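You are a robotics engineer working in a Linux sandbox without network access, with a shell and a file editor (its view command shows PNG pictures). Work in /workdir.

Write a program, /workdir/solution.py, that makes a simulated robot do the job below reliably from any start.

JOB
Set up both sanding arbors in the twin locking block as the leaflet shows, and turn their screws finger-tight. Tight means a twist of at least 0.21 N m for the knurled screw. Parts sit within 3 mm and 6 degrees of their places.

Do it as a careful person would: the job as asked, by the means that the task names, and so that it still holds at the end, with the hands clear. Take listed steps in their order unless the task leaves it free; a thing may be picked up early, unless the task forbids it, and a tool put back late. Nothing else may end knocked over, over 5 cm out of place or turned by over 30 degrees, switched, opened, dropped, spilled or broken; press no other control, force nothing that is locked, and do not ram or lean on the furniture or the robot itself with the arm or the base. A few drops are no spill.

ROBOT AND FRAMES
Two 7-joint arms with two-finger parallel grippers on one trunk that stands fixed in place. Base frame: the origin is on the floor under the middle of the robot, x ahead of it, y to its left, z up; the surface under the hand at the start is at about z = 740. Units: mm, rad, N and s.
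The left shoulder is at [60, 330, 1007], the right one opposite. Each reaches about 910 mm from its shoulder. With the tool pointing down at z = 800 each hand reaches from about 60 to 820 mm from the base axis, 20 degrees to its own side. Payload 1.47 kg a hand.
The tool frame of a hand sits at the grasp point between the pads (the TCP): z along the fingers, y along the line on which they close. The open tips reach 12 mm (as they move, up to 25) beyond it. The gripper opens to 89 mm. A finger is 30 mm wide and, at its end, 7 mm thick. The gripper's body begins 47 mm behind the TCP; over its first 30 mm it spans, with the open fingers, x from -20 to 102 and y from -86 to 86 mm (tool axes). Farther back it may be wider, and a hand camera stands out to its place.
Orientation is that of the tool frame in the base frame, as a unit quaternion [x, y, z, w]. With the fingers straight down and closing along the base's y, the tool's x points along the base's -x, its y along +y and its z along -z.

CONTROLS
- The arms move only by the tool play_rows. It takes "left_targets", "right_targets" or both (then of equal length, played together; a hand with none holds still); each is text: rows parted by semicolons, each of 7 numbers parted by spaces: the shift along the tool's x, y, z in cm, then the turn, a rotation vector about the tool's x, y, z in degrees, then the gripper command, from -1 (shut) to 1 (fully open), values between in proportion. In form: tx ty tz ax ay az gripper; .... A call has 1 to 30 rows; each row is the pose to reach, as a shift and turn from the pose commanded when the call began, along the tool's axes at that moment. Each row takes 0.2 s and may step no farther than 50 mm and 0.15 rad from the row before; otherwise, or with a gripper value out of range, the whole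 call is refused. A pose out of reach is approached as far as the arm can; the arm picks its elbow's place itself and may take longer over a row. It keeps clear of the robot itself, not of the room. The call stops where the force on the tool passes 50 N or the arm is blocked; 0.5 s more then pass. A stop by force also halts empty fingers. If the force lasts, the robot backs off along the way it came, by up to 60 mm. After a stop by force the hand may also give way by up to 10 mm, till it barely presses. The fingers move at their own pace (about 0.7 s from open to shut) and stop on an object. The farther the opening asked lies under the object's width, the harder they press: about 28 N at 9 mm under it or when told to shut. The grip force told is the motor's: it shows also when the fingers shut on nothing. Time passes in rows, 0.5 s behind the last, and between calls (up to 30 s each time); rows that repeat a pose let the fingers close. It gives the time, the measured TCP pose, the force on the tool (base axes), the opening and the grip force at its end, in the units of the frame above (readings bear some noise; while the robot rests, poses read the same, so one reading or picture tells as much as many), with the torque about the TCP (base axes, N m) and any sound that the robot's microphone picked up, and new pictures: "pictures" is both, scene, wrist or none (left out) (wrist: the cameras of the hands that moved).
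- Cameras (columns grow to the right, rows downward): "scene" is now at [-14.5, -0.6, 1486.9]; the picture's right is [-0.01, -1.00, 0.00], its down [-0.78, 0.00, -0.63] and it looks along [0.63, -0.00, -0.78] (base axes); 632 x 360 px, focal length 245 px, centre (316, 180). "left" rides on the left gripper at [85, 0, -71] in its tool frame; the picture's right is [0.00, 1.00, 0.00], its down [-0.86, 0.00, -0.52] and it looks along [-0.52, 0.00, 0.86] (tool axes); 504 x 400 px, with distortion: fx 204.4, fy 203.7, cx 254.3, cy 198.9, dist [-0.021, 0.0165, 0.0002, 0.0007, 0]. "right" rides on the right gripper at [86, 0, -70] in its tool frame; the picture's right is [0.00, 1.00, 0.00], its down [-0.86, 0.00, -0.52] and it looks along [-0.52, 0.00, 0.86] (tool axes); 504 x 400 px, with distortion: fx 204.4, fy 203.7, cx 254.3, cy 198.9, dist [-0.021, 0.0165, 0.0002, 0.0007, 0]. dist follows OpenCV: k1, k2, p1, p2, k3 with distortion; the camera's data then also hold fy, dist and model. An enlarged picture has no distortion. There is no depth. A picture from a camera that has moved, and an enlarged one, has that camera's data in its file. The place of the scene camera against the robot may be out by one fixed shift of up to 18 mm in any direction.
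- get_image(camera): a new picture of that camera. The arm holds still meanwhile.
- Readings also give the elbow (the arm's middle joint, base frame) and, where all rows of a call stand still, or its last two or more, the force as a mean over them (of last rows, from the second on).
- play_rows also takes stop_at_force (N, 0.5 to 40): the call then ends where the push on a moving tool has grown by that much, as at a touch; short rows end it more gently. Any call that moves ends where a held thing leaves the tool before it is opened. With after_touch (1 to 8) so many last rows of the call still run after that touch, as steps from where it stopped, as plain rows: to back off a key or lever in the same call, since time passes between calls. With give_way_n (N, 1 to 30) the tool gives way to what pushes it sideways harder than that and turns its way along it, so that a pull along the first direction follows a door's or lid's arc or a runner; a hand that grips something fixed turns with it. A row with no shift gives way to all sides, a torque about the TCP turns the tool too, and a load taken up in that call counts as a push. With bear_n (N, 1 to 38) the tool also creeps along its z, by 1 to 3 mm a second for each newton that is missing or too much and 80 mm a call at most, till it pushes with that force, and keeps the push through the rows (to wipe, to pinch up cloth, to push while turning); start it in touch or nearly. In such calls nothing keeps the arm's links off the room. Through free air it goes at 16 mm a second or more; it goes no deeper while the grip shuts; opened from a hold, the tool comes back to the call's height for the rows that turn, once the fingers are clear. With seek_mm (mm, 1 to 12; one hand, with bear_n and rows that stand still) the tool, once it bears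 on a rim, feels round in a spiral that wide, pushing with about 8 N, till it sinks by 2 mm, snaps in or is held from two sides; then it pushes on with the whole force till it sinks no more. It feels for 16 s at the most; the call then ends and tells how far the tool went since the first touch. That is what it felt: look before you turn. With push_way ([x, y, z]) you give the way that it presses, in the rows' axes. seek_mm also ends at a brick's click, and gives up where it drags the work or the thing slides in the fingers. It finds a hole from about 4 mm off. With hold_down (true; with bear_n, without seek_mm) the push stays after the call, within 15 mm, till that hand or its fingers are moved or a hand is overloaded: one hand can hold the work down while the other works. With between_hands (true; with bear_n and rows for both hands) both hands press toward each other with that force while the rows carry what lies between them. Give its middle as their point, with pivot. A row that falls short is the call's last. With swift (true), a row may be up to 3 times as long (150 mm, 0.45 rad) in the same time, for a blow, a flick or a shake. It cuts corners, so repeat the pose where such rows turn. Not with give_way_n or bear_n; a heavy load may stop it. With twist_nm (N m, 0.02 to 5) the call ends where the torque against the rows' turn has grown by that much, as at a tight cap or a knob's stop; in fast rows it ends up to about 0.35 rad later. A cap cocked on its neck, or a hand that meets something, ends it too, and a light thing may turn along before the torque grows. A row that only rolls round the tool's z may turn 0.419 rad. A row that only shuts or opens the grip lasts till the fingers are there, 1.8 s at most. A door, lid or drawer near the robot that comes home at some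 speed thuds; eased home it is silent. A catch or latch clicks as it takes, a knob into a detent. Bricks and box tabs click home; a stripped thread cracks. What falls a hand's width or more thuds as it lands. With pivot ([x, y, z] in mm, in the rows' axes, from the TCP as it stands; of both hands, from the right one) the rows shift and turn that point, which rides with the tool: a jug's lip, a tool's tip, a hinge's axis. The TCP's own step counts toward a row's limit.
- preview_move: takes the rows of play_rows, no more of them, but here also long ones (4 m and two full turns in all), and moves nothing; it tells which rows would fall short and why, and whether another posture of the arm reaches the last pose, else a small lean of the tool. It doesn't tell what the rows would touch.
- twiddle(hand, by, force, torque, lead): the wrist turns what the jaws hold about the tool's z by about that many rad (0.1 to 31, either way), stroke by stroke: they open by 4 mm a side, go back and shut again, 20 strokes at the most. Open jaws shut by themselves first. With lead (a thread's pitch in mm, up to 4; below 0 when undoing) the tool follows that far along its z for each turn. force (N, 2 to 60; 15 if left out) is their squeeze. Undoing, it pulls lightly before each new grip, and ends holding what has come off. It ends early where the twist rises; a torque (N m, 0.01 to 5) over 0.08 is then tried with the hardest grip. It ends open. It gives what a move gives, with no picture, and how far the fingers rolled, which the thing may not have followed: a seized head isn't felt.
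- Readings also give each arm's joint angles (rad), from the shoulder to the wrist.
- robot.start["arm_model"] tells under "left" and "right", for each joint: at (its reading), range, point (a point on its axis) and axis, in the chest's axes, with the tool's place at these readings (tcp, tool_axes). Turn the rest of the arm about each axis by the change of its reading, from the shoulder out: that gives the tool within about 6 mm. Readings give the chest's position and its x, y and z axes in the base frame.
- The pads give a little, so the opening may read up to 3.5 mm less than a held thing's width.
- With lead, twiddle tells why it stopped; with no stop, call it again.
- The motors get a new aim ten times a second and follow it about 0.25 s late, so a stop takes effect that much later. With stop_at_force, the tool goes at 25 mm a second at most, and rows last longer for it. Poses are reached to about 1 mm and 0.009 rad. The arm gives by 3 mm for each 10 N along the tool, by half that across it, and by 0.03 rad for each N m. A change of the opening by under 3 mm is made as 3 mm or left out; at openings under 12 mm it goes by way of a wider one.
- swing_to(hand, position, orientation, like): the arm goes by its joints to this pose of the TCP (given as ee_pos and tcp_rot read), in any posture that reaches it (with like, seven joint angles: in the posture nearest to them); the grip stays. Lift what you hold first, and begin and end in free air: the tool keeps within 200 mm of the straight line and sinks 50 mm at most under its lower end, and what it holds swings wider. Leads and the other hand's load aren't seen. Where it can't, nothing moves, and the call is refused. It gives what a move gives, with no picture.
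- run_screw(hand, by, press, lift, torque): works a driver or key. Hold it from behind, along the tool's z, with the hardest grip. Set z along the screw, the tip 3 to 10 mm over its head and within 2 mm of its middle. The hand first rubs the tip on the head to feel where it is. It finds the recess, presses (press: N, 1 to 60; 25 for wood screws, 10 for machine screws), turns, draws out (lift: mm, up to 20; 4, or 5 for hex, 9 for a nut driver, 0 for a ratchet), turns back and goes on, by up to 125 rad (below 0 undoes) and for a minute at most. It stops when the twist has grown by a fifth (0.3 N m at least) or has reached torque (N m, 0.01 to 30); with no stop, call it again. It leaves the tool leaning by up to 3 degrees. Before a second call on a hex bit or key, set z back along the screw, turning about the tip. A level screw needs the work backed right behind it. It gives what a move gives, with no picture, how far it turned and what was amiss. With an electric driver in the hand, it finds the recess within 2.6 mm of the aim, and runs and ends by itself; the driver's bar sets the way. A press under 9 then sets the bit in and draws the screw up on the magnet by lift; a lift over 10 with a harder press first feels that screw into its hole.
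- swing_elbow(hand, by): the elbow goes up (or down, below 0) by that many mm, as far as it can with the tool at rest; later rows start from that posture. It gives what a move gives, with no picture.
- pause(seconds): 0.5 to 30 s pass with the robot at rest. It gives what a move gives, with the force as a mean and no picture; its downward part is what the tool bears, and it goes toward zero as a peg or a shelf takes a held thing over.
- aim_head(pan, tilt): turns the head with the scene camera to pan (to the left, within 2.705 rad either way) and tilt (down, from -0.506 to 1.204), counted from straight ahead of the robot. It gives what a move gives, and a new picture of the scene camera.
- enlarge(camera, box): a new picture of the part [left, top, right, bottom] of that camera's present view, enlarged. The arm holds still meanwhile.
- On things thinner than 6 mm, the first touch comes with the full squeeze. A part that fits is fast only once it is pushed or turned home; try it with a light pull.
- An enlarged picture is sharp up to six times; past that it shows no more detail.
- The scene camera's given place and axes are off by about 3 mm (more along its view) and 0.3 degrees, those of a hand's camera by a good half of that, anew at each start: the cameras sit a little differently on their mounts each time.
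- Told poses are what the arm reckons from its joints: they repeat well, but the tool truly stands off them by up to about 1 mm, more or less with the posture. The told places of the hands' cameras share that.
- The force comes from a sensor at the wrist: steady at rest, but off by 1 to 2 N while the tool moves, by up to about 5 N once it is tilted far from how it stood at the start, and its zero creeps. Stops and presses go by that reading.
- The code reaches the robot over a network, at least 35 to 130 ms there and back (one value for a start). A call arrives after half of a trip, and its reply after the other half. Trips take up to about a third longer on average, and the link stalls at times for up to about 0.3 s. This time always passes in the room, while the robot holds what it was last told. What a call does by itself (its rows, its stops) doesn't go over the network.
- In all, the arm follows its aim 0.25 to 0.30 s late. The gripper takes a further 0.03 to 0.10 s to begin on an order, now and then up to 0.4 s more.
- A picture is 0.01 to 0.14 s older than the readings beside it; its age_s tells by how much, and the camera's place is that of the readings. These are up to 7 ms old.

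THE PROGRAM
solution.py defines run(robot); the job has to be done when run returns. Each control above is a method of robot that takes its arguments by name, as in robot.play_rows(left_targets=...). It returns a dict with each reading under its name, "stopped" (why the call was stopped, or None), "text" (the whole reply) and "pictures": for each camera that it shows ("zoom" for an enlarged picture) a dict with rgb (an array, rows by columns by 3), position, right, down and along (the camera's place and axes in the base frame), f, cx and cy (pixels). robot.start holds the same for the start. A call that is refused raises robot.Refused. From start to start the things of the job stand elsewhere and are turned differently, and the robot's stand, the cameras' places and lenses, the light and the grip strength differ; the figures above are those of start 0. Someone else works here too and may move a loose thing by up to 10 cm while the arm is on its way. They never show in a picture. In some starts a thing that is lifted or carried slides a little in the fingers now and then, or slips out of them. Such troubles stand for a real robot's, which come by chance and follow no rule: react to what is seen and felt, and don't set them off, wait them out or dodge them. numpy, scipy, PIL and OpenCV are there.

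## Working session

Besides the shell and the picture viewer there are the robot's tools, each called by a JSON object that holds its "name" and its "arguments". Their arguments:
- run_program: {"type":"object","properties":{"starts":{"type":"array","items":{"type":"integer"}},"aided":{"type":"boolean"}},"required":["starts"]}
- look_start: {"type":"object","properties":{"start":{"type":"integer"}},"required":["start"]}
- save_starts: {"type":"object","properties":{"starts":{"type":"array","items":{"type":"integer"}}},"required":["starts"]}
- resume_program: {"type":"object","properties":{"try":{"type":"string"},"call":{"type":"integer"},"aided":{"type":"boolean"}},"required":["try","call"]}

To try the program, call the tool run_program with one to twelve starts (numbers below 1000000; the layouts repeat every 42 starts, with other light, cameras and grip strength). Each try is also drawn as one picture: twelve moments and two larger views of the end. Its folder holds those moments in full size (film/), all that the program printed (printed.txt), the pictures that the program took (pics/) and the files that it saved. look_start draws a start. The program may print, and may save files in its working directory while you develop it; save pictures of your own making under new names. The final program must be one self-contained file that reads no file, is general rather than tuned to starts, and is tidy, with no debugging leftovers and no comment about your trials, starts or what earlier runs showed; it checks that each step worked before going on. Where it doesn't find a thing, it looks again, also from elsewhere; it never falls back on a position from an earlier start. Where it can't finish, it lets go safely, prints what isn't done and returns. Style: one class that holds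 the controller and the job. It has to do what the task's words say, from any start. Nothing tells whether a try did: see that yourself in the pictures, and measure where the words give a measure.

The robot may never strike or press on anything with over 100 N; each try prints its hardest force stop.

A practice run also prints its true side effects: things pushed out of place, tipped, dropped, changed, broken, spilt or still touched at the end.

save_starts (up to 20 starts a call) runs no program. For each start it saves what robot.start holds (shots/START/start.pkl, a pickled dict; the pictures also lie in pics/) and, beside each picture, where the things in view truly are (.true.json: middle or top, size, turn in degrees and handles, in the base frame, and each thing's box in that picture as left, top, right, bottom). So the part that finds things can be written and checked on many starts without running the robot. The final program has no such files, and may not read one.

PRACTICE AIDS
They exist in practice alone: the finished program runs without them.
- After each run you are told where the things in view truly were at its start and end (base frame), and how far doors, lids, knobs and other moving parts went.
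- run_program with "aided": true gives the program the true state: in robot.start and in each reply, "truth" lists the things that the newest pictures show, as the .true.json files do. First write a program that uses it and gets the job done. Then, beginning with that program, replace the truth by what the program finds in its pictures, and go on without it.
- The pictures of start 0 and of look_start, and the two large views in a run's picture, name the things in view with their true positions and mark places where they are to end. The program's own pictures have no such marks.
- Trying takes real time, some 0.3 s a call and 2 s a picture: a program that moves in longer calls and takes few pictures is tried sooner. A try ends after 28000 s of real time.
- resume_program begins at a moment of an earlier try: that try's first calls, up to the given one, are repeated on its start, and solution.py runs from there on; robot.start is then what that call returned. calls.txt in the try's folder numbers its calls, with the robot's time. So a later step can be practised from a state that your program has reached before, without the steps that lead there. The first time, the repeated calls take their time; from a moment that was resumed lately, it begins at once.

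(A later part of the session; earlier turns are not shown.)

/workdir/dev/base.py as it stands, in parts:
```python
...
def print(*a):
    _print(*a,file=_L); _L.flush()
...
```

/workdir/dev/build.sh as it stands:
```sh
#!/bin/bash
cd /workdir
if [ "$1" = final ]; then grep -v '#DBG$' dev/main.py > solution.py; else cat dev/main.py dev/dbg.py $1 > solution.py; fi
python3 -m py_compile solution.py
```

```bash
cd /workdir; grep -v "^\[[0-9]*\]   \. [lr] \|newkey\|stock" runs/041_start153/log.txt | cut -c1-170 | head -60; cat runs/041_start153/printed.txt
```

```text
[393]   . pic 1 left
[396]   . pic 2 right
[396] === STEP B blue drum
[410]   . pic 3 left
[410] locate [598.6 -84.4 929. ] -> (array([598.93, -84.01, 929.  ]), array([-0.,  0.,  1.]), 0.9779870541145405) [0.91]
[410] spindle left B [598.93 -84.01 929.  ]
[417]   . pic 4 left
[417] plan blue drum left (2.9285714285714284, -9.14931919583831, -12.0, 70)
[425]   . pic 5 left
[425] locate [512.45  23.1  760.  ] -> (array([520.14,  30.07, 760.  ]), array([ 0., -0.,  1.]), 0.2627508071018383) [0.45, 0.27]
[425] MEASURED False 0.83
[430] grasp 56 54.5 8.2
[431]   . pic 6 left
[431] locate [514.83  23.03 758.74] -> None []
[431] NOT SEEN IN HAND
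[431] SETBACK Setback('the blue drum sits badly in the fingers')
[461]   . pic 8 left
[466]   . pic 9 right
[466] === STEP B blue drum
[471]   . pic 10 left
[471] plan blue drum left (2.9642857142857144, -7.850677142307692, 12.0, 70)
[478]   . pic 11 left
[478] locate [415.65 161.5  760.  ] -> (array([415.67, 161.33, 760.  ]), array([-0.,  0.,  1.]), 0.8333333333333334) [0.93, 0.32]
[478] MEASURED True 1.0
[484] grasp 56 53.1 5.8
[484]   . pic 12 left
[484] locate [417.52 160.75 758.17] -> (array([416.21, 160.42, 758.46]), array([-0.04,  0.  ,  1.  ]), 0.96875) [0.96, 0.92, 0.9]
[484] held blue drum expected [-4.82  0.    8.61] seen [-3.53 -0.5   8.58] tilt -2.1 0.97
[498]   . pic 13 left
[498] locate [597.76 -84.2  971.42] -> (array([597.72, -84.16, 971.32]), array([ 0.04, -0.03,  1.  ]), 0.8645833333333334) [0.88, 0.85, 0.82]
[498] held blue drum expected [-3.53 -0.5   8.58] seen [-3.61 -0.5   8.66] tilt -2.56 0.86
[498] moved in hand [-0.07  0.    0.08] -0.45
[501] left 40.7
[504] left after twist 40.1
[507] left after twist 39.3
[512] left after twist -0.1
[525] touch blue drum 1.31 [-0.1, 0.2, 0.6]
```

```bash
cd /workdir; cp dev/main.py dev/main_v13.py; dev/build.sh final; awk 'length>120' solution.py; grep -n "DBG\|self\.log\|dbg\|open(" solution.py; python3 -m pyflakes solution.py 2>&1 | head; python3 - <<'E'
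import ast,re
src=open('/workdir/solution.py').read(); t=ast.parse(src)
names=[n.name for n in ast.walk(t) if isinstance(n,(ast.FunctionDef,ast.ClassDef))]
names+=[x.id for n in t.body if isinstance(n,ast.Assign) for tg in n.targets for x in ast.walk(tg) if isinstance(x,ast.Name)]
print('unused', [n for n in names if len(re.findall(r'\b'+n+r'\b',src))<2])
for f in ast.walk(t):
    if isinstance(f,ast.FunctionDef):
        st={x.id for x in ast.walk(f) if isinstance(x,ast.Name) and isinstance(x.ctx,ast.Store)}|{a.arg for a in f.args.args}
        ld={x.id for x in ast.walk(f) if isinstance(x,ast.Name) and isinstance(x.ctx,ast.Load)}
        u=st-ld-{'_','self','cls'}
        if u: print(f.name,u)
E
wc -l solution.py
```

```text
616:    def lies_open(self, view, place):
630:                if self.looks_like(view, place, kind) < 0.8 or not self.lies_open(view, place):
650:            if any(self.covers(view, other, place) for other in others + found) or not self.lies_open(view, place):
python3.13: No module named pyflakes
unused ['__init__']
1496 solution.py
```

{"name": "run_program", "arguments": {"starts": [30,31,32,33,34,35,36,37,38,39,40,41]}}

```text
start 30: the program ran to its end; ended at 1210 s after 574 calls; force stops 0; side effects: none; picture: runs/042_start30/film.png
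truly, at the start (base frame, mm): long arbor middle [613.0, 266.0, 835.0], turned -61.0 degrees; black distance ring middle [492.0, -73.0, 747.0], turned 60.0 degrees; guide bearing middle [423.0, 138.0, 746.0], turned 103.0 degrees; silver distance ring middle [529.0, -205.0, 744.0], turned 86.0 degrees; red sanding drum middle [430.0, -317.0, 750.0], turned 106.0 degrees; cup washer middle [506.0, 80.0, 745.0], turned 80.0 degrees; long arbor middle [692.0, 310.0, 835.0], turned -36.0 degrees; silver distance ring middle [416.0, 19.0, 744.0], turned 104.0 degrees; blue sanding drum middle [453.0, -220.0, 750.0], turned 91.0 degrees; silver distance ring middle [456.0, -138.0, 744.0], turned 98.0 degrees; green polishing drum middle [536.0, -302.0, 749.0], turned 88.0 degrees; cup washer middle [482.0, 6.0, 745.0], turned 90.0 degrees; knurled screw middle [640.0, -266.0, 764.0], turned 113.0 degrees; knurled screw middle [663.0, -321.0, 764.0], turned 113.0 degrees; arbor stand middle [653.0, 288.0, 780.0], turned -61.0 degrees; scrap tray middle [518.0, 473.0, 755.0], turned -90.0 degrees
truly, at the end (base frame, mm): long arbor middle [598.0, -82.0, 843.0], turned -92.0 degrees; black distance ring middle [598.0, 49.0, 877.0], turned 57.0 degrees; guide bearing middle [598.0, 49.0, 891.0], turned 98.0 degrees; silver distance ring middle [598.0, -82.0, 874.0], turned 86.0 degrees; red sanding drum middle [598.0, 49.0, 916.0], turned 122.0 degrees; cup washer middle [598.0, 49.0, 930.0], turned 72.0 degrees; long arbor middle [598.0, 49.0, 843.0], turned -92.0 degrees; silver distance ring middle [598.0, 49.0, 901.0], turned 110.0 degrees; blue sanding drum middle [598.0, -82.0, 889.0], turned 87.0 degrees; silver distance ring middle [598.0, -82.0, 903.0],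 turned 79.0 degrees; green polishing drum middle [598.0, -82.0, 916.0], turned 89.0 degrees; cup washer middle [598.0, -82.0, 930.0], turned 52.0 degrees; knurled screw middle [598.0, 49.0, 934.0], turned 37.0 degrees; knurled screw middle [598.0, -82.0, 934.0], turned -9.0 degrees; brown mailer left inner wall middle [348.0, -524.0, 741.0], turned to 0.0 degrees (shut 90.0, open 0.0); left sprung finger middle [537.0, 620.0, 849.0], turned to -0.0 degrees (shut 0.0, open 16.0)
truly, parts that move: left sprung finger turns from 0 (shut) to 16 (open) degrees: -0 at the start, -0 to -0 on the way, -0 at the end; brown mailer left inner wall turns from 90 (shut) to 0 (open) degrees: 0 at the start, 0 to 0 on the way, 0 at the end; brown mailer left wall top turns from 90 (shut) to 0 (open) degrees: 0 at the start, 0 to 0 on the way, 0 at the end; brown mailer left lid wing turns from 90 (shut) to 0 (open) degrees: 0 at the start, 0 to 0 on the way, 0 at the end

start 31: the program ran to its end; ended at 1181 s after 567 calls; force stops 0; side effects: none; picture: runs/042_start31/film.png
truly, at the start (base frame, mm): long arbor middle [533.0, 305.0, 835.0], turned -99.0 degrees; black distance ring middle [489.0, -82.0, 747.0], turned 61.0 degrees; guide bearing middle [520.0, 169.0, 746.0], turned 100.0 degrees; silver distance ring middle [501.0, -162.0, 744.0], turned 88.0 degrees; red sanding drum middle [427.0, -318.0, 750.0], turned 77.0 degrees; cup washer middle [502.0, 97.0, 745.0], turned 90.0 degrees; long arbor middle [622.0, 290.0, 835.0], turned -74.0 degrees; silver distance ring middle [443.0, 50.0, 744.0], turned 61.0 degrees; blue sanding drum middle [448.0, -233.0, 750.0], turned 92.0 degrees; silver distance ring middle [428.0, -125.0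, 744.0], turned 104.0 degrees; green polishing drum middle [529.0, -288.0, 749.0], turned 88.0 degrees; cup washer middle [505.0, -21.0, 745.0], turned 91.0 degrees; knurled screw middle [608.0, -281.0, 764.0], turned 113.0 degrees; knurled screw middle [632.0, -336.0, 764.0], turned 113.0 degrees; arbor stand middle [578.0, 298.0, 780.0], turned -99.0 degrees; scrap tray middle [518.0, 473.0, 755.0], turned -90.0 degrees
truly, at the end (base frame, mm): long arbor middle [598.0, -84.0, 843.0], turned -92.0 degrees; black distance ring middle [599.0, 49.0, 877.0], turned 55.0 degrees; guide bearing middle [599.0, 49.0, 891.0], turned 90.0 degrees; silver distance ring middle [598.0, -84.0, 874.0], turned 80.0 degrees; red sanding drum middle [599.0, 49.0, 916.0], turned 93.0 degrees; cup washer middle [598.0, 49.0, 930.0], turned 75.0 degrees; long arbor middle [598.0, 49.0, 843.0], turned -92.0 degrees; silver distance ring middle [599.0, 49.0, 901.0], turned 61.0 degrees; blue sanding drum middle [598.0, -83.0, 889.0], turned 129.0 degrees; silver distance ring middle [598.0, -84.0, 903.0], turned 81.0 degrees; green polishing drum middle [598.0, -84.0, 916.0], turned 87.0 degrees; cup washer middle [598.0, -84.0, 930.0], turned 69.0 degrees; knurled screw middle [598.0, 49.0, 934.0], turned 37.0 degrees; knurled screw middle [598.0, -84.0, 934.0], turned -11.0 degrees; brown mailer left inner wall middle [348.0, -524.0, 741.0], turned to 0.0 degrees (shut 90.0, open 0.0); left sprung finger middle [537.0, 620.0, 849.0], turned to -0.0 degrees (shut 0.0, open 16.0)
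truly, parts that move: left sprung finger turns from 0 (shut) to 16 (open) degrees: -0 at the start, -0 to -0 on the way, -0 at the end; brown mailer left inner wall turns from 90 (shut) to 0 (open) degrees: 0 at the start, 0 to 0 on the way, 0 at the end; brown mailer left wall top turns from 90 (shut) to 0 (open) degrees: 0 at the start, 0 to 0 on the way, 0 at the end; brown mailer left lid wing turns from 90 (shut) to 0 (open) degrees: 0 at the start, 0 to 0 on the way, 0 at the end

start 32: the program ran to its end; ended at 1190 s after 560 calls; force stops 0; side effects: none; picture: runs/042_start32/film.png
truly, at the start (base frame, mm): long arbor middle [491.0, 237.0, 835.0], turned -100.0 degrees; black distance ring middle [558.0, -109.0, 747.0], turned 76.0 degrees; guide bearing middle [495.0, 53.0, 746.0], turned 84.0 degrees; silver distance ring middle [517.0, -212.0, 744.0], turned 79.0 degrees; red sanding drum middle [497.0, -358.0, 750.0], turned 99.0 degrees; cup washer middle [612.0, 106.0, 745.0], turned 111.0 degrees; long arbor middle [580.0, 222.0, 835.0], turned -75.0 degrees; silver distance ring middle [476.0, -27.0, 744.0], turned 86.0 degrees; blue sanding drum middle [479.0, -280.0, 750.0], turned 85.0 degrees; silver distance ring middle [463.0, -93.0, 744.0], turned 104.0 degrees; green polishing drum middle [633.0, -285.0, 749.0], turned 91.0 degrees; cup washer middle [544.0, -15.0, 745.0], turned 71.0 degrees; knurled screw middle [709.0, -262.0, 764.0], turned 103.0 degrees; knurled screw middle [723.0, -321.0, 764.0], turned 103.0 degrees; arbor stand middle [536.0, 230.0, 780.0], turned -100.0 degrees; scrap tray middle [568.0, 423.0, 755.0], turned -90.0 degrees
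truly, at the end (base frame, mm): long arbor middle [648.0, -134.0, 843.0], turned -92.0 degrees; black distance ring middle [648.0, -2.0, 877.0], turned 97.0 degrees; guide bearing middle [648.0, -2.0, 891.0], turned -104.0 degrees; silver distance ring middle [648.0, -133.0, 874.0], turned 143.0 degrees; red sanding drum middle [648.0, -2.0, 916.0], turned 113.0 degrees; cup washer middle [648.0, -2.0, 930.0], turned 178.0 degrees; long arbor middle [648.0, -2.0, 843.0], turned -92.0 degrees; silver distance ring middle [648.0, -2.0, 901.0], turned 66.0 degrees; blue sanding drum middle [648.0, -133.0, 889.0], turned 90.0 degrees; silver distance ring middle [648.0, -134.0, 903.0], turned 84.0 degrees; green polishing drum middle [648.0, -133.0, 916.0], turned 93.0 degrees; cup washer middle [648.0, -133.0, 930.0], turned 39.0 degrees; knurled screw middle [648.0, -2.0, 934.0], turned 1.0 degrees; knurled screw middle [648.0, -134.0, 934.0], turned -118.0 degrees; left sprung finger middle [587.0, 570.0, 849.0], turned to -0.0 degrees (shut 0.0, open 16.0); brown mailer left inner wall middle [398.0, -574.0, 741.0], turned to 0.0 degrees (shut 90.0, open 0.0)
truly, parts that move: left sprung finger turns from 0 (shut) to 16 (open) degrees: -0 at the start, -0 to -0 on the way, -0 at the end; brown mailer left inner wall turns from 90 (shut) to 0 (open) degrees: 0 at the start, 0 to 0 on the way, 0 at the end

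start 33: the program ran to its end; ended at 1148 s after 575 calls; force stops 0; side effects: none; picture: runs/042_start33/film.png
truly, at the start (base frame, mm): long arbor middle [459.0, 270.0, 835.0], turned -115.0 degrees; black distance ring middle [505.0, -47.0, 747.0], turned 85.0 degrees; guide bearing middle [414.0, 122.0, 746.0], turned 82.0 degrees; silver distance ring middle [504.0, -152.0, 744.0], turned 98.0 degrees; red sanding drum middle [531.0, -340.0, 750.0], turned 92.0 degrees; cup washer middle [490.0, 96.0, 745.0], turned 76.0 degrees; long arbor middle [540.0, 232.0, 835.0], turned -90.0 degrees; silver distance ring middle [430.0, 30.0, 744.0], turned 103.0 degrees; blue sanding drum middle [434.0, -134.0, 750.0], turned 77.0 degrees; silver distance ring middle [415.0, -31.0, 744.0], turned 76.0 degrees; green polishing drum middle [535.0, -245.0, 749.0], turned 80.0 degrees; cup washer middle [493.0, 43.0, 745.0], turned 90.0 degrees; knurled screw middle [645.0, -226.0, 764.0], turned 83.0 degrees; knurled screw middle [638.0, -286.0, 764.0], turned 83.0 degrees; arbor stand middle [500.0, 251.0, 780.0], turned -115.0 degrees; screw stand middle [642.0, -256.0, 753.0], turned -97.0 degrees
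truly, at the end (base frame, mm): long arbor middle [598.0, -82.0, 843.0], turned -92.0 degrees; black distance ring middle [598.0, 50.0, 877.0], turned 101.0 degrees; guide bearing middle [598.0, 50.0, 891.0], turned 80.0 degrees; silver distance ring middle [598.0, -82.0, 874.0], turned 93.0 degrees; red sanding drum middle [598.0, 50.0, 916.0], turned 110.0 degrees; cup washer middle [598.0, 49.0, 930.0], turned -52.0 degrees; long arbor middle [598.0, 50.0, 843.0], turned -92.0 degrees; silver distance ring middle [598.0, 49.0, 901.0], turned 99.0 degrees; blue sanding drum middle [598.0, -82.0, 889.0], turned 63.0 degrees; silver distance ring middle [598.0, -82.0, 903.0], turned 46.0 degrees; green polishing drum middle [598.0, -82.0, 916.0], turned 77.0 degrees; cup washer middle [598.0, -82.0, 930.0], turned 60.0 degrees; knurled screw middle [598.0, 50.0, 934.0], turned -10.0 degrees; knurled screw middle [598.0, -82.0, 934.0], turned -44.0 degrees; brown mailer left inner wall middle [348.0, -524.0, 741.0], turned to 0.0 degrees (shut 90.0, open 0.0); arbor stand middle [500.0, 251.0, 780.0], turned -115.0 degrees
truly, parts that move: left sprung finger turns from 0 (shut) to 16 (open) degrees: -0 at the start, -0 to -0 on the way, -0 at the end; brown mailer left inner wall turns from 90 (shut) to 0 (open) degrees: 0 at the start, 0 to 0 on the way, 0 at the end; brown mailer left wall top turns from 90 (shut) to 0 (open) degrees: 0 at the start, 0 to 0 on the way, 0 at the end

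start 34: the program ran to its end; ended at 1176 s after 573 calls; force stops 0; side effects: none; picture: runs/042_start34/film.png
truly, at the start (base frame, mm): long arbor middle [502.0, 269.0, 835.0], turned -93.0 degrees; black distance ring middle [508.0, -68.0, 747.0], turned 66.0 degrees; guide bearing middle [446.0, 131.0, 746.0], turned 86.0 degrees; silver distance ring middle [505.0, -138.0, 744.0], turned 119.0 degrees; red sanding drum middle [450.0, -304.0, 750.0], turned 109.0 degrees; cup washer middle [524.0, 154.0, 745.0], turned 69.0 degrees; long arbor middle [592.0, 264.0, 835.0], turned -68.0 degrees; silver distance ring middle [426.0, 66.0, 744.0], turned 107.0 degrees; blue sanding drum middle [429.0, -154.0, 750.0], turned 91.0 degrees; silver distance ring middle [439.0, -9.0, 744.0], turned 64.0 degrees; green polishing drum middle [528.0, -267.0, 749.0], turned 90.0 degrees; cup washer middle [511.0, 79.0, 745.0], turned 88.0 degrees; knurled screw middle [601.0, -204.0, 764.0], turned 109.0 degrees; knurled screw middle [621.0, -261.0, 764.0], turned 109.0 degrees; arbor stand middle [547.0, 266.0, 780.0], turned -93.0 degrees; screw stand middle [611.0, -233.0, 753.0], turned -71.0 degrees
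truly, at the end (base frame, mm): long arbor middle [598.0, -83.0, 843.0], turned -92.0 degrees; black distance ring middle [598.0, 49.0, 877.0], turned 64.0 degrees; guide bearing middle [598.0, 49.0, 891.0], turned 51.0 degrees; silver distance ring middle [598.0, -83.0, 874.0], turned 108.0 degrees; red sanding drum middle [598.0, 49.0, 916.0], turned 111.0 degrees; cup washer middle [599.0, -83.0, 930.0], turned 143.0 degrees; long arbor middle [598.0, 49.0, 843.0], turned -91.0 degrees; silver distance ring middle [598.0, 49.0, 901.0], turned 108.0 degrees; blue sanding drum middle [598.0, -83.0, 889.0], turned 76.0 degrees; silver distance ring middle [598.0, -83.0, 903.0], turned 33.0 degrees; green polishing drum middle [598.0, -83.0, 916.0], turned 92.0 degrees; cup washer middle [597.0, 49.0, 930.0], turned 77.0 degrees; knurled screw middle [598.0, 49.0, 934.0], turned 40.0 degrees; knurled screw middle [598.0, -83.0, 934.0], turned -29.0 degrees; brown mailer left inner wall middle [348.0, -524.0, 741.0], turned to 0.0 degrees (shut 90.0, open 0.0); left sprung finger middle [537.0, 620.0, 849.0], turned to -0.0 degrees (shut 0.0, open 16.0)
truly, parts that move: left sprung finger turns from 0 (shut) to 16 (open) degrees: -0 at the start, -0 to -0 on the way, -0 at the end; brown mailer left inner wall turns from 90 (shut) to 0 (open) degrees: 0 at the start, 0 to 0 on the way, 0 at the end; brown mailer left wall top turns from 90 (shut) to 0 (open) degrees: 0 at the start, 0 to 0 on the way, 0 at the end

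start 35: the program ran to its end; ended at 1200 s after 579 calls; force stops 0; side effects: none; picture: runs/042_start35/film.png
truly, at the start (base frame, mm): long arbor middle [491.0, 286.0, 835.0], turned -126.0 degrees; black distance ring middle [507.0, -62.0, 747.0], turned 104.0 degrees; guide bearing middle [421.0, 127.0, 746.0], turned 94.0 degrees; silver distance ring middle [497.0, -177.0, 744.0], turned 82.0 degrees; red sanding drum middle [444.0, -334.0, 750.0], turned 105.0 degrees; cup washer middle [517.0, 98.0, 745.0], turned 74.0 degrees; long arbor middle [564.0, 234.0, 835.0], turned -101.0 degrees; silver distance ring middle [452.0, 58.0, 744.0], turned 56.0 degrees; blue sanding drum middle [422.0, -167.0, 750.0], turned 103.0 degrees; silver distance ring middle [433.0, -67.0, 744.0], turned 85.0 degrees; green polishing drum middle [532.0, -241.0, 749.0], turned 88.0 degrees; cup washer middle [515.0, 39.0, 745.0], turned 87.0 degrees; knurled screw middle [641.0, -271.0, 764.0], turned 94.0 degrees; knurled screw middle [645.0, -331.0, 764.0], turned 94.0 degrees; arbor stand middle [528.0, 260.0, 780.0], turned -126.0 degrees; arbor leaflet middle [791.0, -18.0, 953.0], turned -90.0 degrees
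truly, at the end (base frame, mm): long arbor middle [598.0, -83.0, 843.0], turned -92.0 degrees; black distance ring middle [598.0, 49.0, 877.0], turned 131.0 degrees; guide bearing middle [598.0, 48.0, 891.0], turned 91.0 degrees; silver distance ring middle [598.0, -83.0, 874.0], turned 98.0 degrees; red sanding drum middle [598.0, 48.0, 916.0], turned 123.0 degrees; cup washer middle [598.0, -83.0, 930.0], turned 33.0 degrees; long arbor middle [598.0, 48.0, 843.0], turned -92.0 degrees; silver distance ring middle [598.0, 48.0, 901.0], turned 55.0 degrees; blue sanding drum middle [598.0, -83.0, 889.0], turned 88.0 degrees; silver distance ring middle [598.0, -83.0, 903.0], turned 54.0 degrees; green polishing drum middle [598.0, -83.0, 916.0], turned 79.0 degrees; cup washer middle [598.0, 48.0, 930.0], turned 59.0 degrees; knurled screw middle [598.0, 48.0, 934.0], turned 79.0 degrees; knurled screw middle [598.0, -83.0, 934.0], turned -32.0 degrees; brown mailer left inner wall middle [348.0, -524.0, 741.0], turned to 0.0 degrees (shut 90.0, open 0.0); left sprung finger middle [537.0, 620.0, 849.0], turned to -0.0 degrees (shut 0.0, open 16.0)
truly, parts that move: left sprung finger turns from 0 (shut) to 16 (open) degrees: -0 at the start, -0 to -0 on the way, -0 at the end; brown mailer left inner wall turns from 90 (shut) to 0 (open) degrees: 0 at the start, 0 to 0 on the way, 0 at the end; brown mailer left wall top turns from 90 (shut) to 0 (open) degrees: 0 at the start, 0 to 0 on the way, 0 at the end; brown mailer left lid wing turns from 90 (shut) to 0 (open) degrees: 0 at the start, 0 to 0 on the way, 0 at the end

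start 36: the program ran to its end; ended at 1254 s after 600 calls; force stops 0; side effects: none; picture: runs/042_start36/film.png
truly, at the start (base frame, mm): long arbor middle [603.0, 276.0, 835.0], turned -62.0 degrees; black distance ring middle [508.0, -56.0, 747.0], turned 74.0 degrees; guide bearing middle [433.0, 124.0, 746.0], turned 71.0 degrees; silver distance ring middle [509.0, -151.0, 744.0], turned 97.0 degrees; red sanding drum middle [446.0, -317.0, 750.0], turned 67.0 degrees; cup washer middle [553.0, 167.0, 745.0], turned 113.0 degrees; long arbor middle [683.0, 318.0, 835.0], turned -37.0 degrees; silver distance ring middle [442.0, 35.0, 744.0], turned 67.0 degrees; blue sanding drum middle [437.0, -144.0, 750.0], turned 84.0 degrees; silver distance ring middle [415.0, -26.0, 744.0], turned 79.0 degrees; green polishing drum middle [466.0, -235.0, 749.0], turned 90.0 degrees; cup washer middle [503.0, 6.0, 745.0], turned 77.0 degrees; knurled screw middle [604.0, -202.0, 764.0], turned 93.0 degrees; knurled screw middle [607.0, -262.0, 764.0], turned 93.0 degrees; arbor stand middle [643.0, 297.0, 780.0], turned -62.0 degrees; scrap tray middle [518.0, 473.0, 755.0], turned -90.0 degrees
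truly, at the end (base frame, mm): long arbor middle [598.0, -82.0, 843.0], turned -92.0 degrees; black distance ring middle [598.0, 49.0, 877.0], turned 106.0 degrees; guide bearing middle [598.0, 49.0, 891.0], turned 67.0 degrees; silver distance ring middle [598.0, -83.0, 874.0], turned 93.0 degrees; red sanding drum middle [598.0, 48.0, 916.0], turned 120.0 degrees; cup washer middle [598.0, 48.0, 930.0], turned 49.0 degrees; long arbor middle [598.0, 48.0, 843.0], turned -92.0 degrees; silver distance ring middle [598.0, 48.0, 901.0], turned 68.0 degrees; blue sanding drum middle [598.0, -82.0, 889.0], turned 71.0 degrees; silver distance ring middle [598.0, -82.0, 903.0], turned 48.0 degrees; green polishing drum middle [598.0, -82.0, 916.0], turned 84.0 degrees; cup washer middle [598.0, -82.0, 930.0], turned 41.0 degrees; knurled screw middle [598.0, 48.0, 934.0], turned 25.0 degrees; knurled screw middle [598.0, -82.0, 934.0], turned -35.0 degrees; brown mailer left inner wall middle [348.0, -524.0, 741.0], turned to 0.0 degrees (shut 90.0, open 0.0); left sprung finger middle [537.0, 620.0, 849.0], turned to -0.0 degrees (shut 0.0, open 16.0)
truly, parts that move: left sprung finger turns from 0 (shut) to 16 (open) degrees: -0 at the start, -0 to -0 on the way, -0 at the end; brown mailer left inner wall turns from 90 (shut) to 0 (open) degrees: 0 at the start, 0 to 0 on the way, 0 at the end; brown mailer left wall top turns from 90 (shut) to 0 (open) degrees: 0 at the start, 0 to 0 on the way, 0 at the end

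start 37: the program ran to its end; ended at 1291 s after 599 calls; force stops 0; side effects: none; picture: runs/042_start37/film.png
truly, at the start (base frame, mm): long arbor middle [576.0, 288.0, 835.0], turned -73.0 degrees; black distance ring middle [504.0, -65.0, 747.0], turned 105.0 degrees; guide bearing middle [429.0, 106.0, 746.0], turned 117.0 degrees; silver distance ring middle [509.0, -173.0, 744.0], turned 61.0 degrees; red sanding drum middle [430.0, -295.0, 750.0], turned 83.0 degrees; cup washer middle [511.0, 77.0, 745.0], turned 83.0 degrees; long arbor middle [662.0, 315.0, 835.0], turned -48.0 degrees; silver distance ring middle [422.0, 18.0, 744.0], turned 99.0 degrees; blue sanding drum middle [439.0, -194.0, 750.0], turned 88.0 degrees; silver distance ring middle [431.0, -41.0, 744.0], turned 90.0 degrees; green polishing drum middle [540.0, -313.0, 749.0], turned 84.0 degrees; cup washer middle [491.0, 19.0, 745.0], turned 104.0 degrees; knurled screw middle [644.0, -235.0, 764.0], turned 111.0 degrees; knurled screw middle [665.0, -291.0, 764.0], turned 111.0 degrees; screw stand middle [654.0, -263.0, 753.0], turned -69.0 degrees; arbor leaflet middle [787.0, -17.0, 953.0], turned -90.0 degrees
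truly, at the end (base frame, mm): long arbor middle [598.0, -83.0, 843.0], turned -92.0 degrees; black distance ring middle [598.0, 50.0, 877.0], turned 121.0 degrees; guide bearing middle [598.0, 50.0, 891.0], turned 118.0 degrees; silver distance ring middle [598.0, -83.0, 874.0], turned 58.0 degrees; red sanding drum middle [598.0, 50.0, 916.0], turned 99.0 degrees; cup washer middle [598.0, 50.0, 930.0], turned 38.0 degrees; long arbor middle [598.0, 50.0, 843.0], turned -91.0 degrees; silver distance ring middle [598.0, 50.0, 901.0], turned 21.0 degrees; blue sanding drum middle [598.0, -83.0, 889.0], turned 81.0 degrees; silver distance ring middle [598.0, -83.0, 903.0], turned 62.0 degrees; green polishing drum middle [598.0, -83.0, 916.0], turned 89.0 degrees; cup washer middle [598.0, -83.0, 930.0], turned 66.0 degrees; knurled screw middle [598.0, 50.0, 934.0], turned 30.0 degrees; knurled screw middle [598.0, -83.0, 934.0], turned 27.0 degrees; brown mailer left inner wall middle [348.0, -524.0, 741.0], turned to 0.0 degrees (shut 90.0, open 0.0); left sprung finger middle [537.0, 620.0, 849.0], turned to -0.0 degrees (shut 0.0, open 16.0)
truly, parts that move: left sprung finger turns from 0 (shut) to 16 (open) degrees: -0 at the start, -0 to -0 on the way, -0 at the end; brown mailer left inner wall turns from 90 (shut) to 0 (open) degrees: 0 at the start, 0 to 0 on the way, 0 at the end; brown mailer left wall top turns from 90 (shut) to 0 (open) degrees: 0 at the start, 0 to 0 on the way, 0 at the end

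start 38: the program ran to its end; ended at 550 s after 334 calls; force stops 0; side effects: none; picture: runs/042_start38/film.png
truly, at the start (base frame, mm): long arbor middle [518.0, 222.0, 835.0], turned -91.0 degrees; black distance ring middle [515.0, -79.0, 747.0], turned 95.0 degrees; guide bearing middle [427.0, 129.0, 746.0], turned 71.0 degrees; silver distance ring middle [531.0, -176.0, 744.0], turned 63.0 degrees; red sanding drum middle [444.0, -312.0, 750.0], turned 92.0 degrees; cup washer middle [504.0, 118.0, 745.0], turned 78.0 degrees; long arbor middle [608.0, 221.0, 835.0], turned -66.0 degrees; silver distance ring middle [433.0, 53.0, 744.0], turned 99.0 degrees; blue sanding drum middle [434.0, -158.0, 750.0], turned 85.0 degrees; silver distance ring middle [438.0, -28.0, 744.0], turned 85.0 degrees; green polishing drum middle [552.0, -319.0, 749.0], turned 93.0 degrees; cup washer middle [488.0, 27.0, 745.0], turned 80.0 degrees; knurled screw middle [648.0, -260.0, 764.0], turned 84.0 degrees; knurled screw middle [641.0, -320.0, 764.0], turned 84.0 degrees; screw stand middle [645.0, -290.0, 753.0], turned -96.0 degrees; arbor stand middle [563.0, 221.0, 780.0], turned -91.0 degrees
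truly, at the end (base frame, mm): long arbor middle [598.0, -83.0, 843.0], turned -89.0 degrees; black distance ring middle [598.0, 49.0, 877.0], turned 106.0 degrees; guide bearing middle [598.0, 49.0, 891.0], turned 74.0 degrees; silver distance ring middle [598.0, -82.0, 874.0], turned 60.0 degrees; red sanding drum middle [530.0, -263.0, 768.0], turned 82.0 degrees; cup washer middle [504.0, 118.0, 745.0], turned 78.0 degrees; long arbor middle [597.0, 49.0, 843.0], turned -90.0 degrees; silver distance ring middle [598.0, 49.0, 901.0], turned 110.0 degrees; blue sanding drum middle [598.0, -83.0, 889.0], turned 82.0 degrees; silver distance ring middle [438.0, -28.0, 744.0], turned 85.0 degrees; green polishing drum middle [552.0, -320.0, 749.0], turned 94.0 degrees; cup washer middle [488.0, 27.0, 745.0], turned 80.0 degrees; knurled screw middle [648.0, -260.0, 764.0], turned 84.0 degrees; knurled screw middle [641.0, -320.0, 764.0], turned 84.0 degrees; brown mailer left inner wall middle [348.0, -524.0, 741.0], turned to 0.0 degrees (shut 90.0, open 0.0); left sprung finger middle [537.0, 620.0, 849.0], turned to -0.0 degrees (shut 0.0, open 16.0)
truly, parts that move: left sprung finger turns from 0 (shut) to 16 (open) degrees: -0 at the start, -0 to -0 on the way, -0 at the end; brown mailer left inner wall turns from 90 (shut) to 0 (open) degrees: 0 at the start, 0 to 0 on the way, 0 at the end; brown mailer left wall top turns from 90 (shut) to 0 (open) degrees: 0 at the start, 0 to 0 on the way, 0 at the end
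Stopped: no red drum is to be seen. Not done: red drum on A, silver ring on B, green drum on B, washer on A, washer on B, screw on A, screw on B

start 39: the program ran to its end; ended at 559 s after 333 calls; force stops 0; side effects: none; picture: runs/042_start39/film.png
truly, at the start (base frame, mm): long arbor middle [498.0, 266.0, 835.0], turned -116.0 degrees; black distance ring middle [492.0, -64.0, 747.0], turned 120.0 degrees; guide bearing middle [449.0, 118.0, 746.0], turned 87.0 degrees; silver distance ring middle [504.0, -133.0, 744.0], turned 72.0 degrees; red sanding drum middle [421.0, -314.0, 750.0], turned 100.0 degrees; cup washer middle [517.0, 108.0, 745.0], turned 83.0 degrees; long arbor middle [579.0, 226.0, 835.0], turned -91.0 degrees; silver distance ring middle [428.0, 18.0, 744.0], turned 106.0 degrees; blue sanding drum middle [445.0, -207.0, 750.0], turned 91.0 degrees; silver distance ring middle [433.0, -46.0, 744.0], turned 90.0 degrees; green polishing drum middle [545.0, -252.0, 749.0], turned 122.0 degrees; cup washer middle [517.0, 47.0, 745.0], turned 91.0 degrees; knurled screw middle [641.0, -211.0, 764.0], turned 98.0 degrees; knurled screw middle [649.0, -270.0, 764.0], turned 98.0 degrees; arbor stand middle [539.0, 246.0, 780.0], turned -116.0 degrees; screw stand middle [645.0, -241.0, 753.0], turned -82.0 degrees
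truly, at the end (base frame, mm): long arbor middle [598.0, -83.0, 843.0], turned -87.0 degrees; black distance ring middle [598.0, 49.0, 877.0], turned 125.0 degrees; guide bearing middle [598.0, 49.0, 891.0], turned 105.0 degrees; silver distance ring middle [598.0, -83.0, 874.0], turned 70.0 degrees; red sanding drum middle [577.0, -438.0, 768.0], turned -35.0 degrees; cup washer middle [517.0, 108.0, 745.0], turned 83.0 degrees; long arbor middle [598.0, 49.0, 843.0], turned -85.0 degrees; silver distance ring middle [598.0, 49.0, 901.0], turned 98.0 degrees; blue sanding drum middle [598.0, -83.0, 889.0], turned 99.0 degrees; silver distance ring middle [433.0, -46.0, 744.0], turned 90.0 degrees; green polishing drum middle [545.0, -252.0, 749.0], turned 122.0 degrees; cup washer middle [517.0, 47.0, 745.0], turned 91.0 degrees; knurled screw middle [641.0, -211.0, 764.0], turned 98.0 degrees; knurled screw middle [649.0, -270.0, 764.0], turned 98.0 degrees; brown mailer left inner wall middle [348.0, -524.0, 741.0], turned to 0.0 degrees (shut 90.0, open 0.0); left sprung finger middle [537.0, 620.0, 849.0], turned to -0.0 degrees (shut 0.0, open 16.0)
truly, parts that move: left sprung finger turns from 0 (shut) to 16 (open) degrees: -0 at the start, -0 to -0 on the way, -0 at the end; brown mailer left inner wall turns from 90 (shut) to 0 (open) degrees: 0 at the start, 0 to 0 on the way, 0 at the end; brown mailer left wall top turns from 90 (shut) to 0 (open) degrees: 0 at the start, 0 to 0 on the way, 0 at the end
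Stopped: no red drum is to be seen. Not done: red drum on A, silver ring on B, green drum on B, washer on A, washer on B, screw on A, screw on B

start 40: the program ran to its end; ended at 1138 s after 569 calls; force stops 0; side effects: none; picture: runs/042_start40/film.png
truly, at the start (base frame, mm): long arbor middle [494.0, 265.0, 835.0], turned -73.0 degrees; black distance ring middle [483.0, -43.0, 747.0], turned 93.0 degrees; guide bearing middle [444.0, 167.0, 746.0], turned 94.0 degrees; silver distance ring middle [507.0, -160.0, 744.0], turned 125.0 degrees; red sanding drum middle [446.0, -306.0, 750.0], turned 85.0 degrees; cup washer middle [448.0, 103.0, 745.0], turned 72.0 degrees; long arbor middle [580.0, 291.0, 835.0], turned -48.0 degrees; silver distance ring middle [516.0, 99.0, 744.0], turned 67.0 degrees; blue sanding drum middle [427.0, -226.0, 750.0], turned 89.0 degrees; silver distance ring middle [418.0, 31.0, 744.0], turned 52.0 degrees; green polishing drum middle [538.0, -298.0, 749.0], turned 88.0 degrees; cup washer middle [490.0, 34.0, 745.0], turned 100.0 degrees; knurled screw middle [680.0, -275.0, 764.0], turned 68.0 degrees; knurled screw middle [658.0, -331.0, 764.0], turned 68.0 degrees; arbor stand middle [537.0, 278.0, 780.0], turned -73.0 degrees
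truly, at the end (base frame, mm): long arbor middle [598.0, -83.0, 843.0], turned -92.0 degrees; black distance ring middle [598.0, 49.0, 877.0], turned 87.0 degrees; guide bearing middle [598.0, 49.0, 891.0], turned 32.0 degrees; silver distance ring middle [598.0, -84.0, 874.0], turned 123.0 degrees; red sanding drum middle [598.0, 49.0, 916.0], turned 100.0 degrees; cup washer middle [598.0, 49.0, 930.0], turned 58.0 degrees; long arbor middle [598.0, 49.0, 843.0], turned -92.0 degrees; silver distance ring middle [598.0, 49.0, 901.0], turned 52.0 degrees; blue sanding drum middle [598.0, -83.0, 889.0], turned 118.0 degrees; silver distance ring middle [598.0, -83.0, 903.0], turned 17.0 degrees; green polishing drum middle [598.0, -83.0, 916.0], turned 92.0 degrees; cup washer middle [598.0, -83.0, 930.0], turned 63.0 degrees; knurled screw middle [598.0, 49.0, 934.0], turned 61.0 degrees; knurled screw middle [598.0, -83.0, 934.0], turned -52.0 degrees; brown mailer left inner wall middle [348.0, -524.0, 741.0], turned to 0.0 degrees (shut 90.0, open 0.0); left sprung finger middle [537.0, 620.0, 849.0], turned to -0.0 degrees (shut 0.0, open 16.0)
truly, parts that move: left sprung finger turns from 0 (shut) to 16 (open) degrees: -0 at the start, -0 to -0 on the way, -0 at the end; brown mailer left inner wall turns from 90 (shut) to 0 (open) degrees: 0 at the start, 0 to 0 on the way, 0 at the end; brown mailer left wall top turns from 90 (shut) to 0 (open) degrees: 0 at the start, 0 to 0 on the way, 0 at the end; brown mailer left lid wing turns from 90 (shut) to 0 (open) degrees: 0 at the start, 0 to 0 on the way, 0 at the end

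start 41: the program ran to its end; ended at 1200 s after 594 calls; force stops 0; side effects: none; picture: runs/042_start41/film.png
truly, at the start (base frame, mm): long arbor middle [480.0, 244.0, 835.0], turned -80.0 degrees; black distance ring middle [499.0, -55.0, 747.0], turned 77.0 degrees; guide bearing middle [414.0, 150.0, 746.0], turned 90.0 degrees; silver distance ring middle [554.0, -183.0, 744.0], turned 87.0 degrees; red sanding drum middle [438.0, -310.0, 750.0], turned 95.0 degrees; cup washer middle [485.0, 120.0, 745.0], turned 75.0 degrees; long arbor middle [569.0, 259.0, 835.0], turned -55.0 degrees; silver distance ring middle [421.0, 18.0, 744.0], turned 62.0 degrees; blue sanding drum middle [446.0, -222.0, 750.0], turned 119.0 degrees; silver distance ring middle [429.0, -94.0, 744.0], turned 115.0 degrees; green polishing drum middle [545.0, -298.0, 749.0], turned 88.0 degrees; cup washer middle [486.0, 50.0, 745.0], turned 106.0 degrees; knurled screw middle [618.0, -219.0, 764.0], turned 109.0 degrees; knurled screw middle [637.0, -275.0, 764.0], turned 109.0 degrees; arbor stand middle [524.0, 251.0, 780.0], turned -80.0 degrees; screw stand middle [627.0, -247.0, 753.0], turned -71.0 degrees
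truly, at the end (base frame, mm): long arbor middle [598.0, -83.0, 843.0], turned -92.0 degrees; black distance ring middle [598.0, 48.0, 877.0], turned 92.0 degrees; guide bearing middle [598.0, 49.0, 891.0], turned 72.0 degrees; silver distance ring middle [598.0, -83.0, 874.0], turned -16.0 degrees; red sanding drum middle [598.0, 49.0, 916.0], turned 106.0 degrees; cup washer middle [597.0, 49.0, 930.0], turned 53.0 degrees; long arbor middle [598.0, 49.0, 843.0], turned -92.0 degrees; silver distance ring middle [598.0, 49.0, 901.0], turned 63.0 degrees; blue sanding drum middle [598.0, -83.0, 889.0], turned 155.0 degrees; silver distance ring middle [598.0, -83.0, 903.0], turned 93.0 degrees; green polishing drum middle [598.0, -83.0, 916.0], turned 89.0 degrees; cup washer middle [598.0, -83.0, 930.0], turned 65.0 degrees; knurled screw middle [598.0, 49.0, 934.0], turned 31.0 degrees; knurled screw middle [598.0, -83.0, 934.0], turned -18.0 degrees; brown mailer left inner wall middle [348.0, -524.0, 741.0], turned to 0.0 degrees (shut 90.0, open 0.0); left sprung finger middle [537.0, 620.0, 849.0], turned to -0.0 degrees (shut 0.0, open 16.0)
truly, parts that move: left sprung finger turns from 0 (shut) to 16 (open) degrees: -0 at the start, -0 to -0 on the way, -0 at the end; brown mailer left inner wall turns from 90 (shut) to 0 (open) degrees: 0 at the start, 0 to 0 on the way, 0 at the end; brown mailer left wall top turns from 90 (shut) to 0 (open) degrees: 0 at the start, 0 to 0 on the way, 0 at the end
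```

```bash
cd /workdir; for s in 38 39; do echo == $s; ls runs/042_start$s; tail -75 runs/042_start$s/calls.txt | awk '{printf "%s:%s:%s  ", $1,$2,$4}'; echo; ls runs/042_start$s/pics/*.png | sort -V | tail -18 | xargs -n1 basename | tr '\n' ' '; echo; done
```

```text
== 38
calls.txt
film
film.png
pics
printed.txt
solution.py
260:427.1:play_rows  261:427.2:enlarge  262:428.3:play_rows  263:431.3:play_rows  264:432.6:play_rows  265:434.4:play_rows  266:435.8:play_rows  267:436.6:play_rows  268:440.1:play_rows  269:441.9:play_rows  270:444.7:play_rows  271:445.5:play_rows  272:445.6:enlarge  273:447.6:play_rows  274:449.6:play_rows  275:452.6:play_rows  276:452.7:enlarge  277:453.6:play_rows  278:456.8:play_rows  279:458.1:play_rows  280:458.9:play_rows  281:459.0:enlarge  282:462.3:play_rows  283:463.3:play_rows  284:466.7:play_rows  285:468.7:play_rows  286:470.0:play_rows  287:471.3:play_rows  288:473.7:play_rows  289:475.3:play_rows  290:476.9:play_rows  291:479.5:play_rows  292:480.5:play_rows  293:481.5:play_rows  294:485.3:play_rows  295:487.9:play_rows  296:488.8:play_rows  297:488.9:enlarge  298:491.5:play_rows  299:492.3:play_rows  300:492.4:enlarge  301:495.2:play_rows  302:495.3:enlarge  303:496.2:play_rows  304:496.3:enlarge  305:500.3:play_rows  306:501.1:play_rows  307:501.2:enlarge  308:503.3:play_rows  309:504.1:play_rows  310:504.2:enlarge  311:508.8:play_rows  312:511.4:play_rows  313:512.2:play_rows  314:512.3:enlarge  315:515.6:play_rows  316:518.6:play_rows  317:519.4:play_rows  318:519.5:enlarge  319:524.4:play_rows  320:527.7:play_rows  321:528.6:play_rows  322:528.7:enlarge  323:531.9:play_rows  324:535.1:play_rows  325:535.9:play_rows  326:536.0:enlarge  327:540.0:play_rows  328:540.8:play_rows  329:540.9:enlarge  330:543.5:play_rows  331:544.5:play_rows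  332:544.6:enlarge  333:548.6:play_rows  334:550.4:play_rows  
289_zoom.png 294_zoom.png 299_zoom.png 311_zoom.png 315_zoom.png 321_zoom.png 338_zoom.png 341_zoom.png 343_zoom.png 345_zoom.png 348_zoom.png 351_zoom.png 356_zoom.png 360_zoom.png 364_zoom.png 369_zoom.png 372_zoom.png 375_zoom.png 
== 39
calls.txt
film
film.png
pics
printed.txt
solution.py
259:440.0:play_rows  260:440.0:enlarge  261:441.0:play_rows  262:444.0:play_rows  263:445.6:play_rows  264:447.4:play_rows  265:448.2:play_rows  266:449.0:play_rows  267:452.3:play_rows  268:454.1:play_rows  269:456.8:play_rows  270:457.7:play_rows  271:457.7:enlarge  272:459.6:play_rows  273:461.6:play_rows  274:464.6:play_rows  275:464.6:enlarge  276:465.5:play_rows  277:468.7:play_rows  278:469.9:play_rows  279:470.7:play_rows  280:470.7:enlarge  281:474.1:play_rows  282:475.0:play_rows  283:478.4:play_rows  284:479.9:play_rows  285:481.1:play_rows  286:482.4:play_rows  287:485.2:play_rows  288:486.2:play_rows  289:487.0:play_rows  290:489.6:play_rows  291:490.6:play_rows  292:491.5:play_rows  293:495.3:play_rows  294:498.1:play_rows  295:498.9:play_rows  296:499.0:enlarge  297:501.7:play_rows  298:502.5:play_rows  299:502.6:enlarge  300:505.4:play_rows  301:505.4:enlarge  302:506.2:play_rows  303:506.3:enlarge  304:510.2:play_rows  305:511.0:play_rows  306:511.1:enlarge  307:513.1:play_rows  308:513.9:play_rows  309:514.0:enlarge  310:518.4:play_rows  311:521.0:play_rows  312:521.9:play_rows  313:521.9:enlarge  314:525.1:play_rows  315:528.3:play_rows  316:529.1:play_rows  317:529.1:enlarge  318:533.9:play_rows  319:537.1:play_rows  320:537.9:play_rows  321:537.9:enlarge  322:541.2:play_rows  323:544.4:play_rows  324:545.2:play_rows  325:545.2:enlarge  326:549.1:play_rows  327:550.0:play_rows  328:550.0:enlarge  329:552.6:play_rows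  330:553.4:play_rows  331:553.5:enlarge  332:557.4:play_rows  333:559.2:play_rows  
287_zoom.png 293_zoom.png 298_zoom.png 310_zoom.png 314_zoom.png 319_zoom.png 336_zoom.png 339_zoom.png 342_zoom.png 344_zoom.png 347_zoom.png 350_zoom.png 354_zoom.png 358_zoom.png 363_zoom.png 367_zoom.png 370_zoom.png 373_zoom.png 
```

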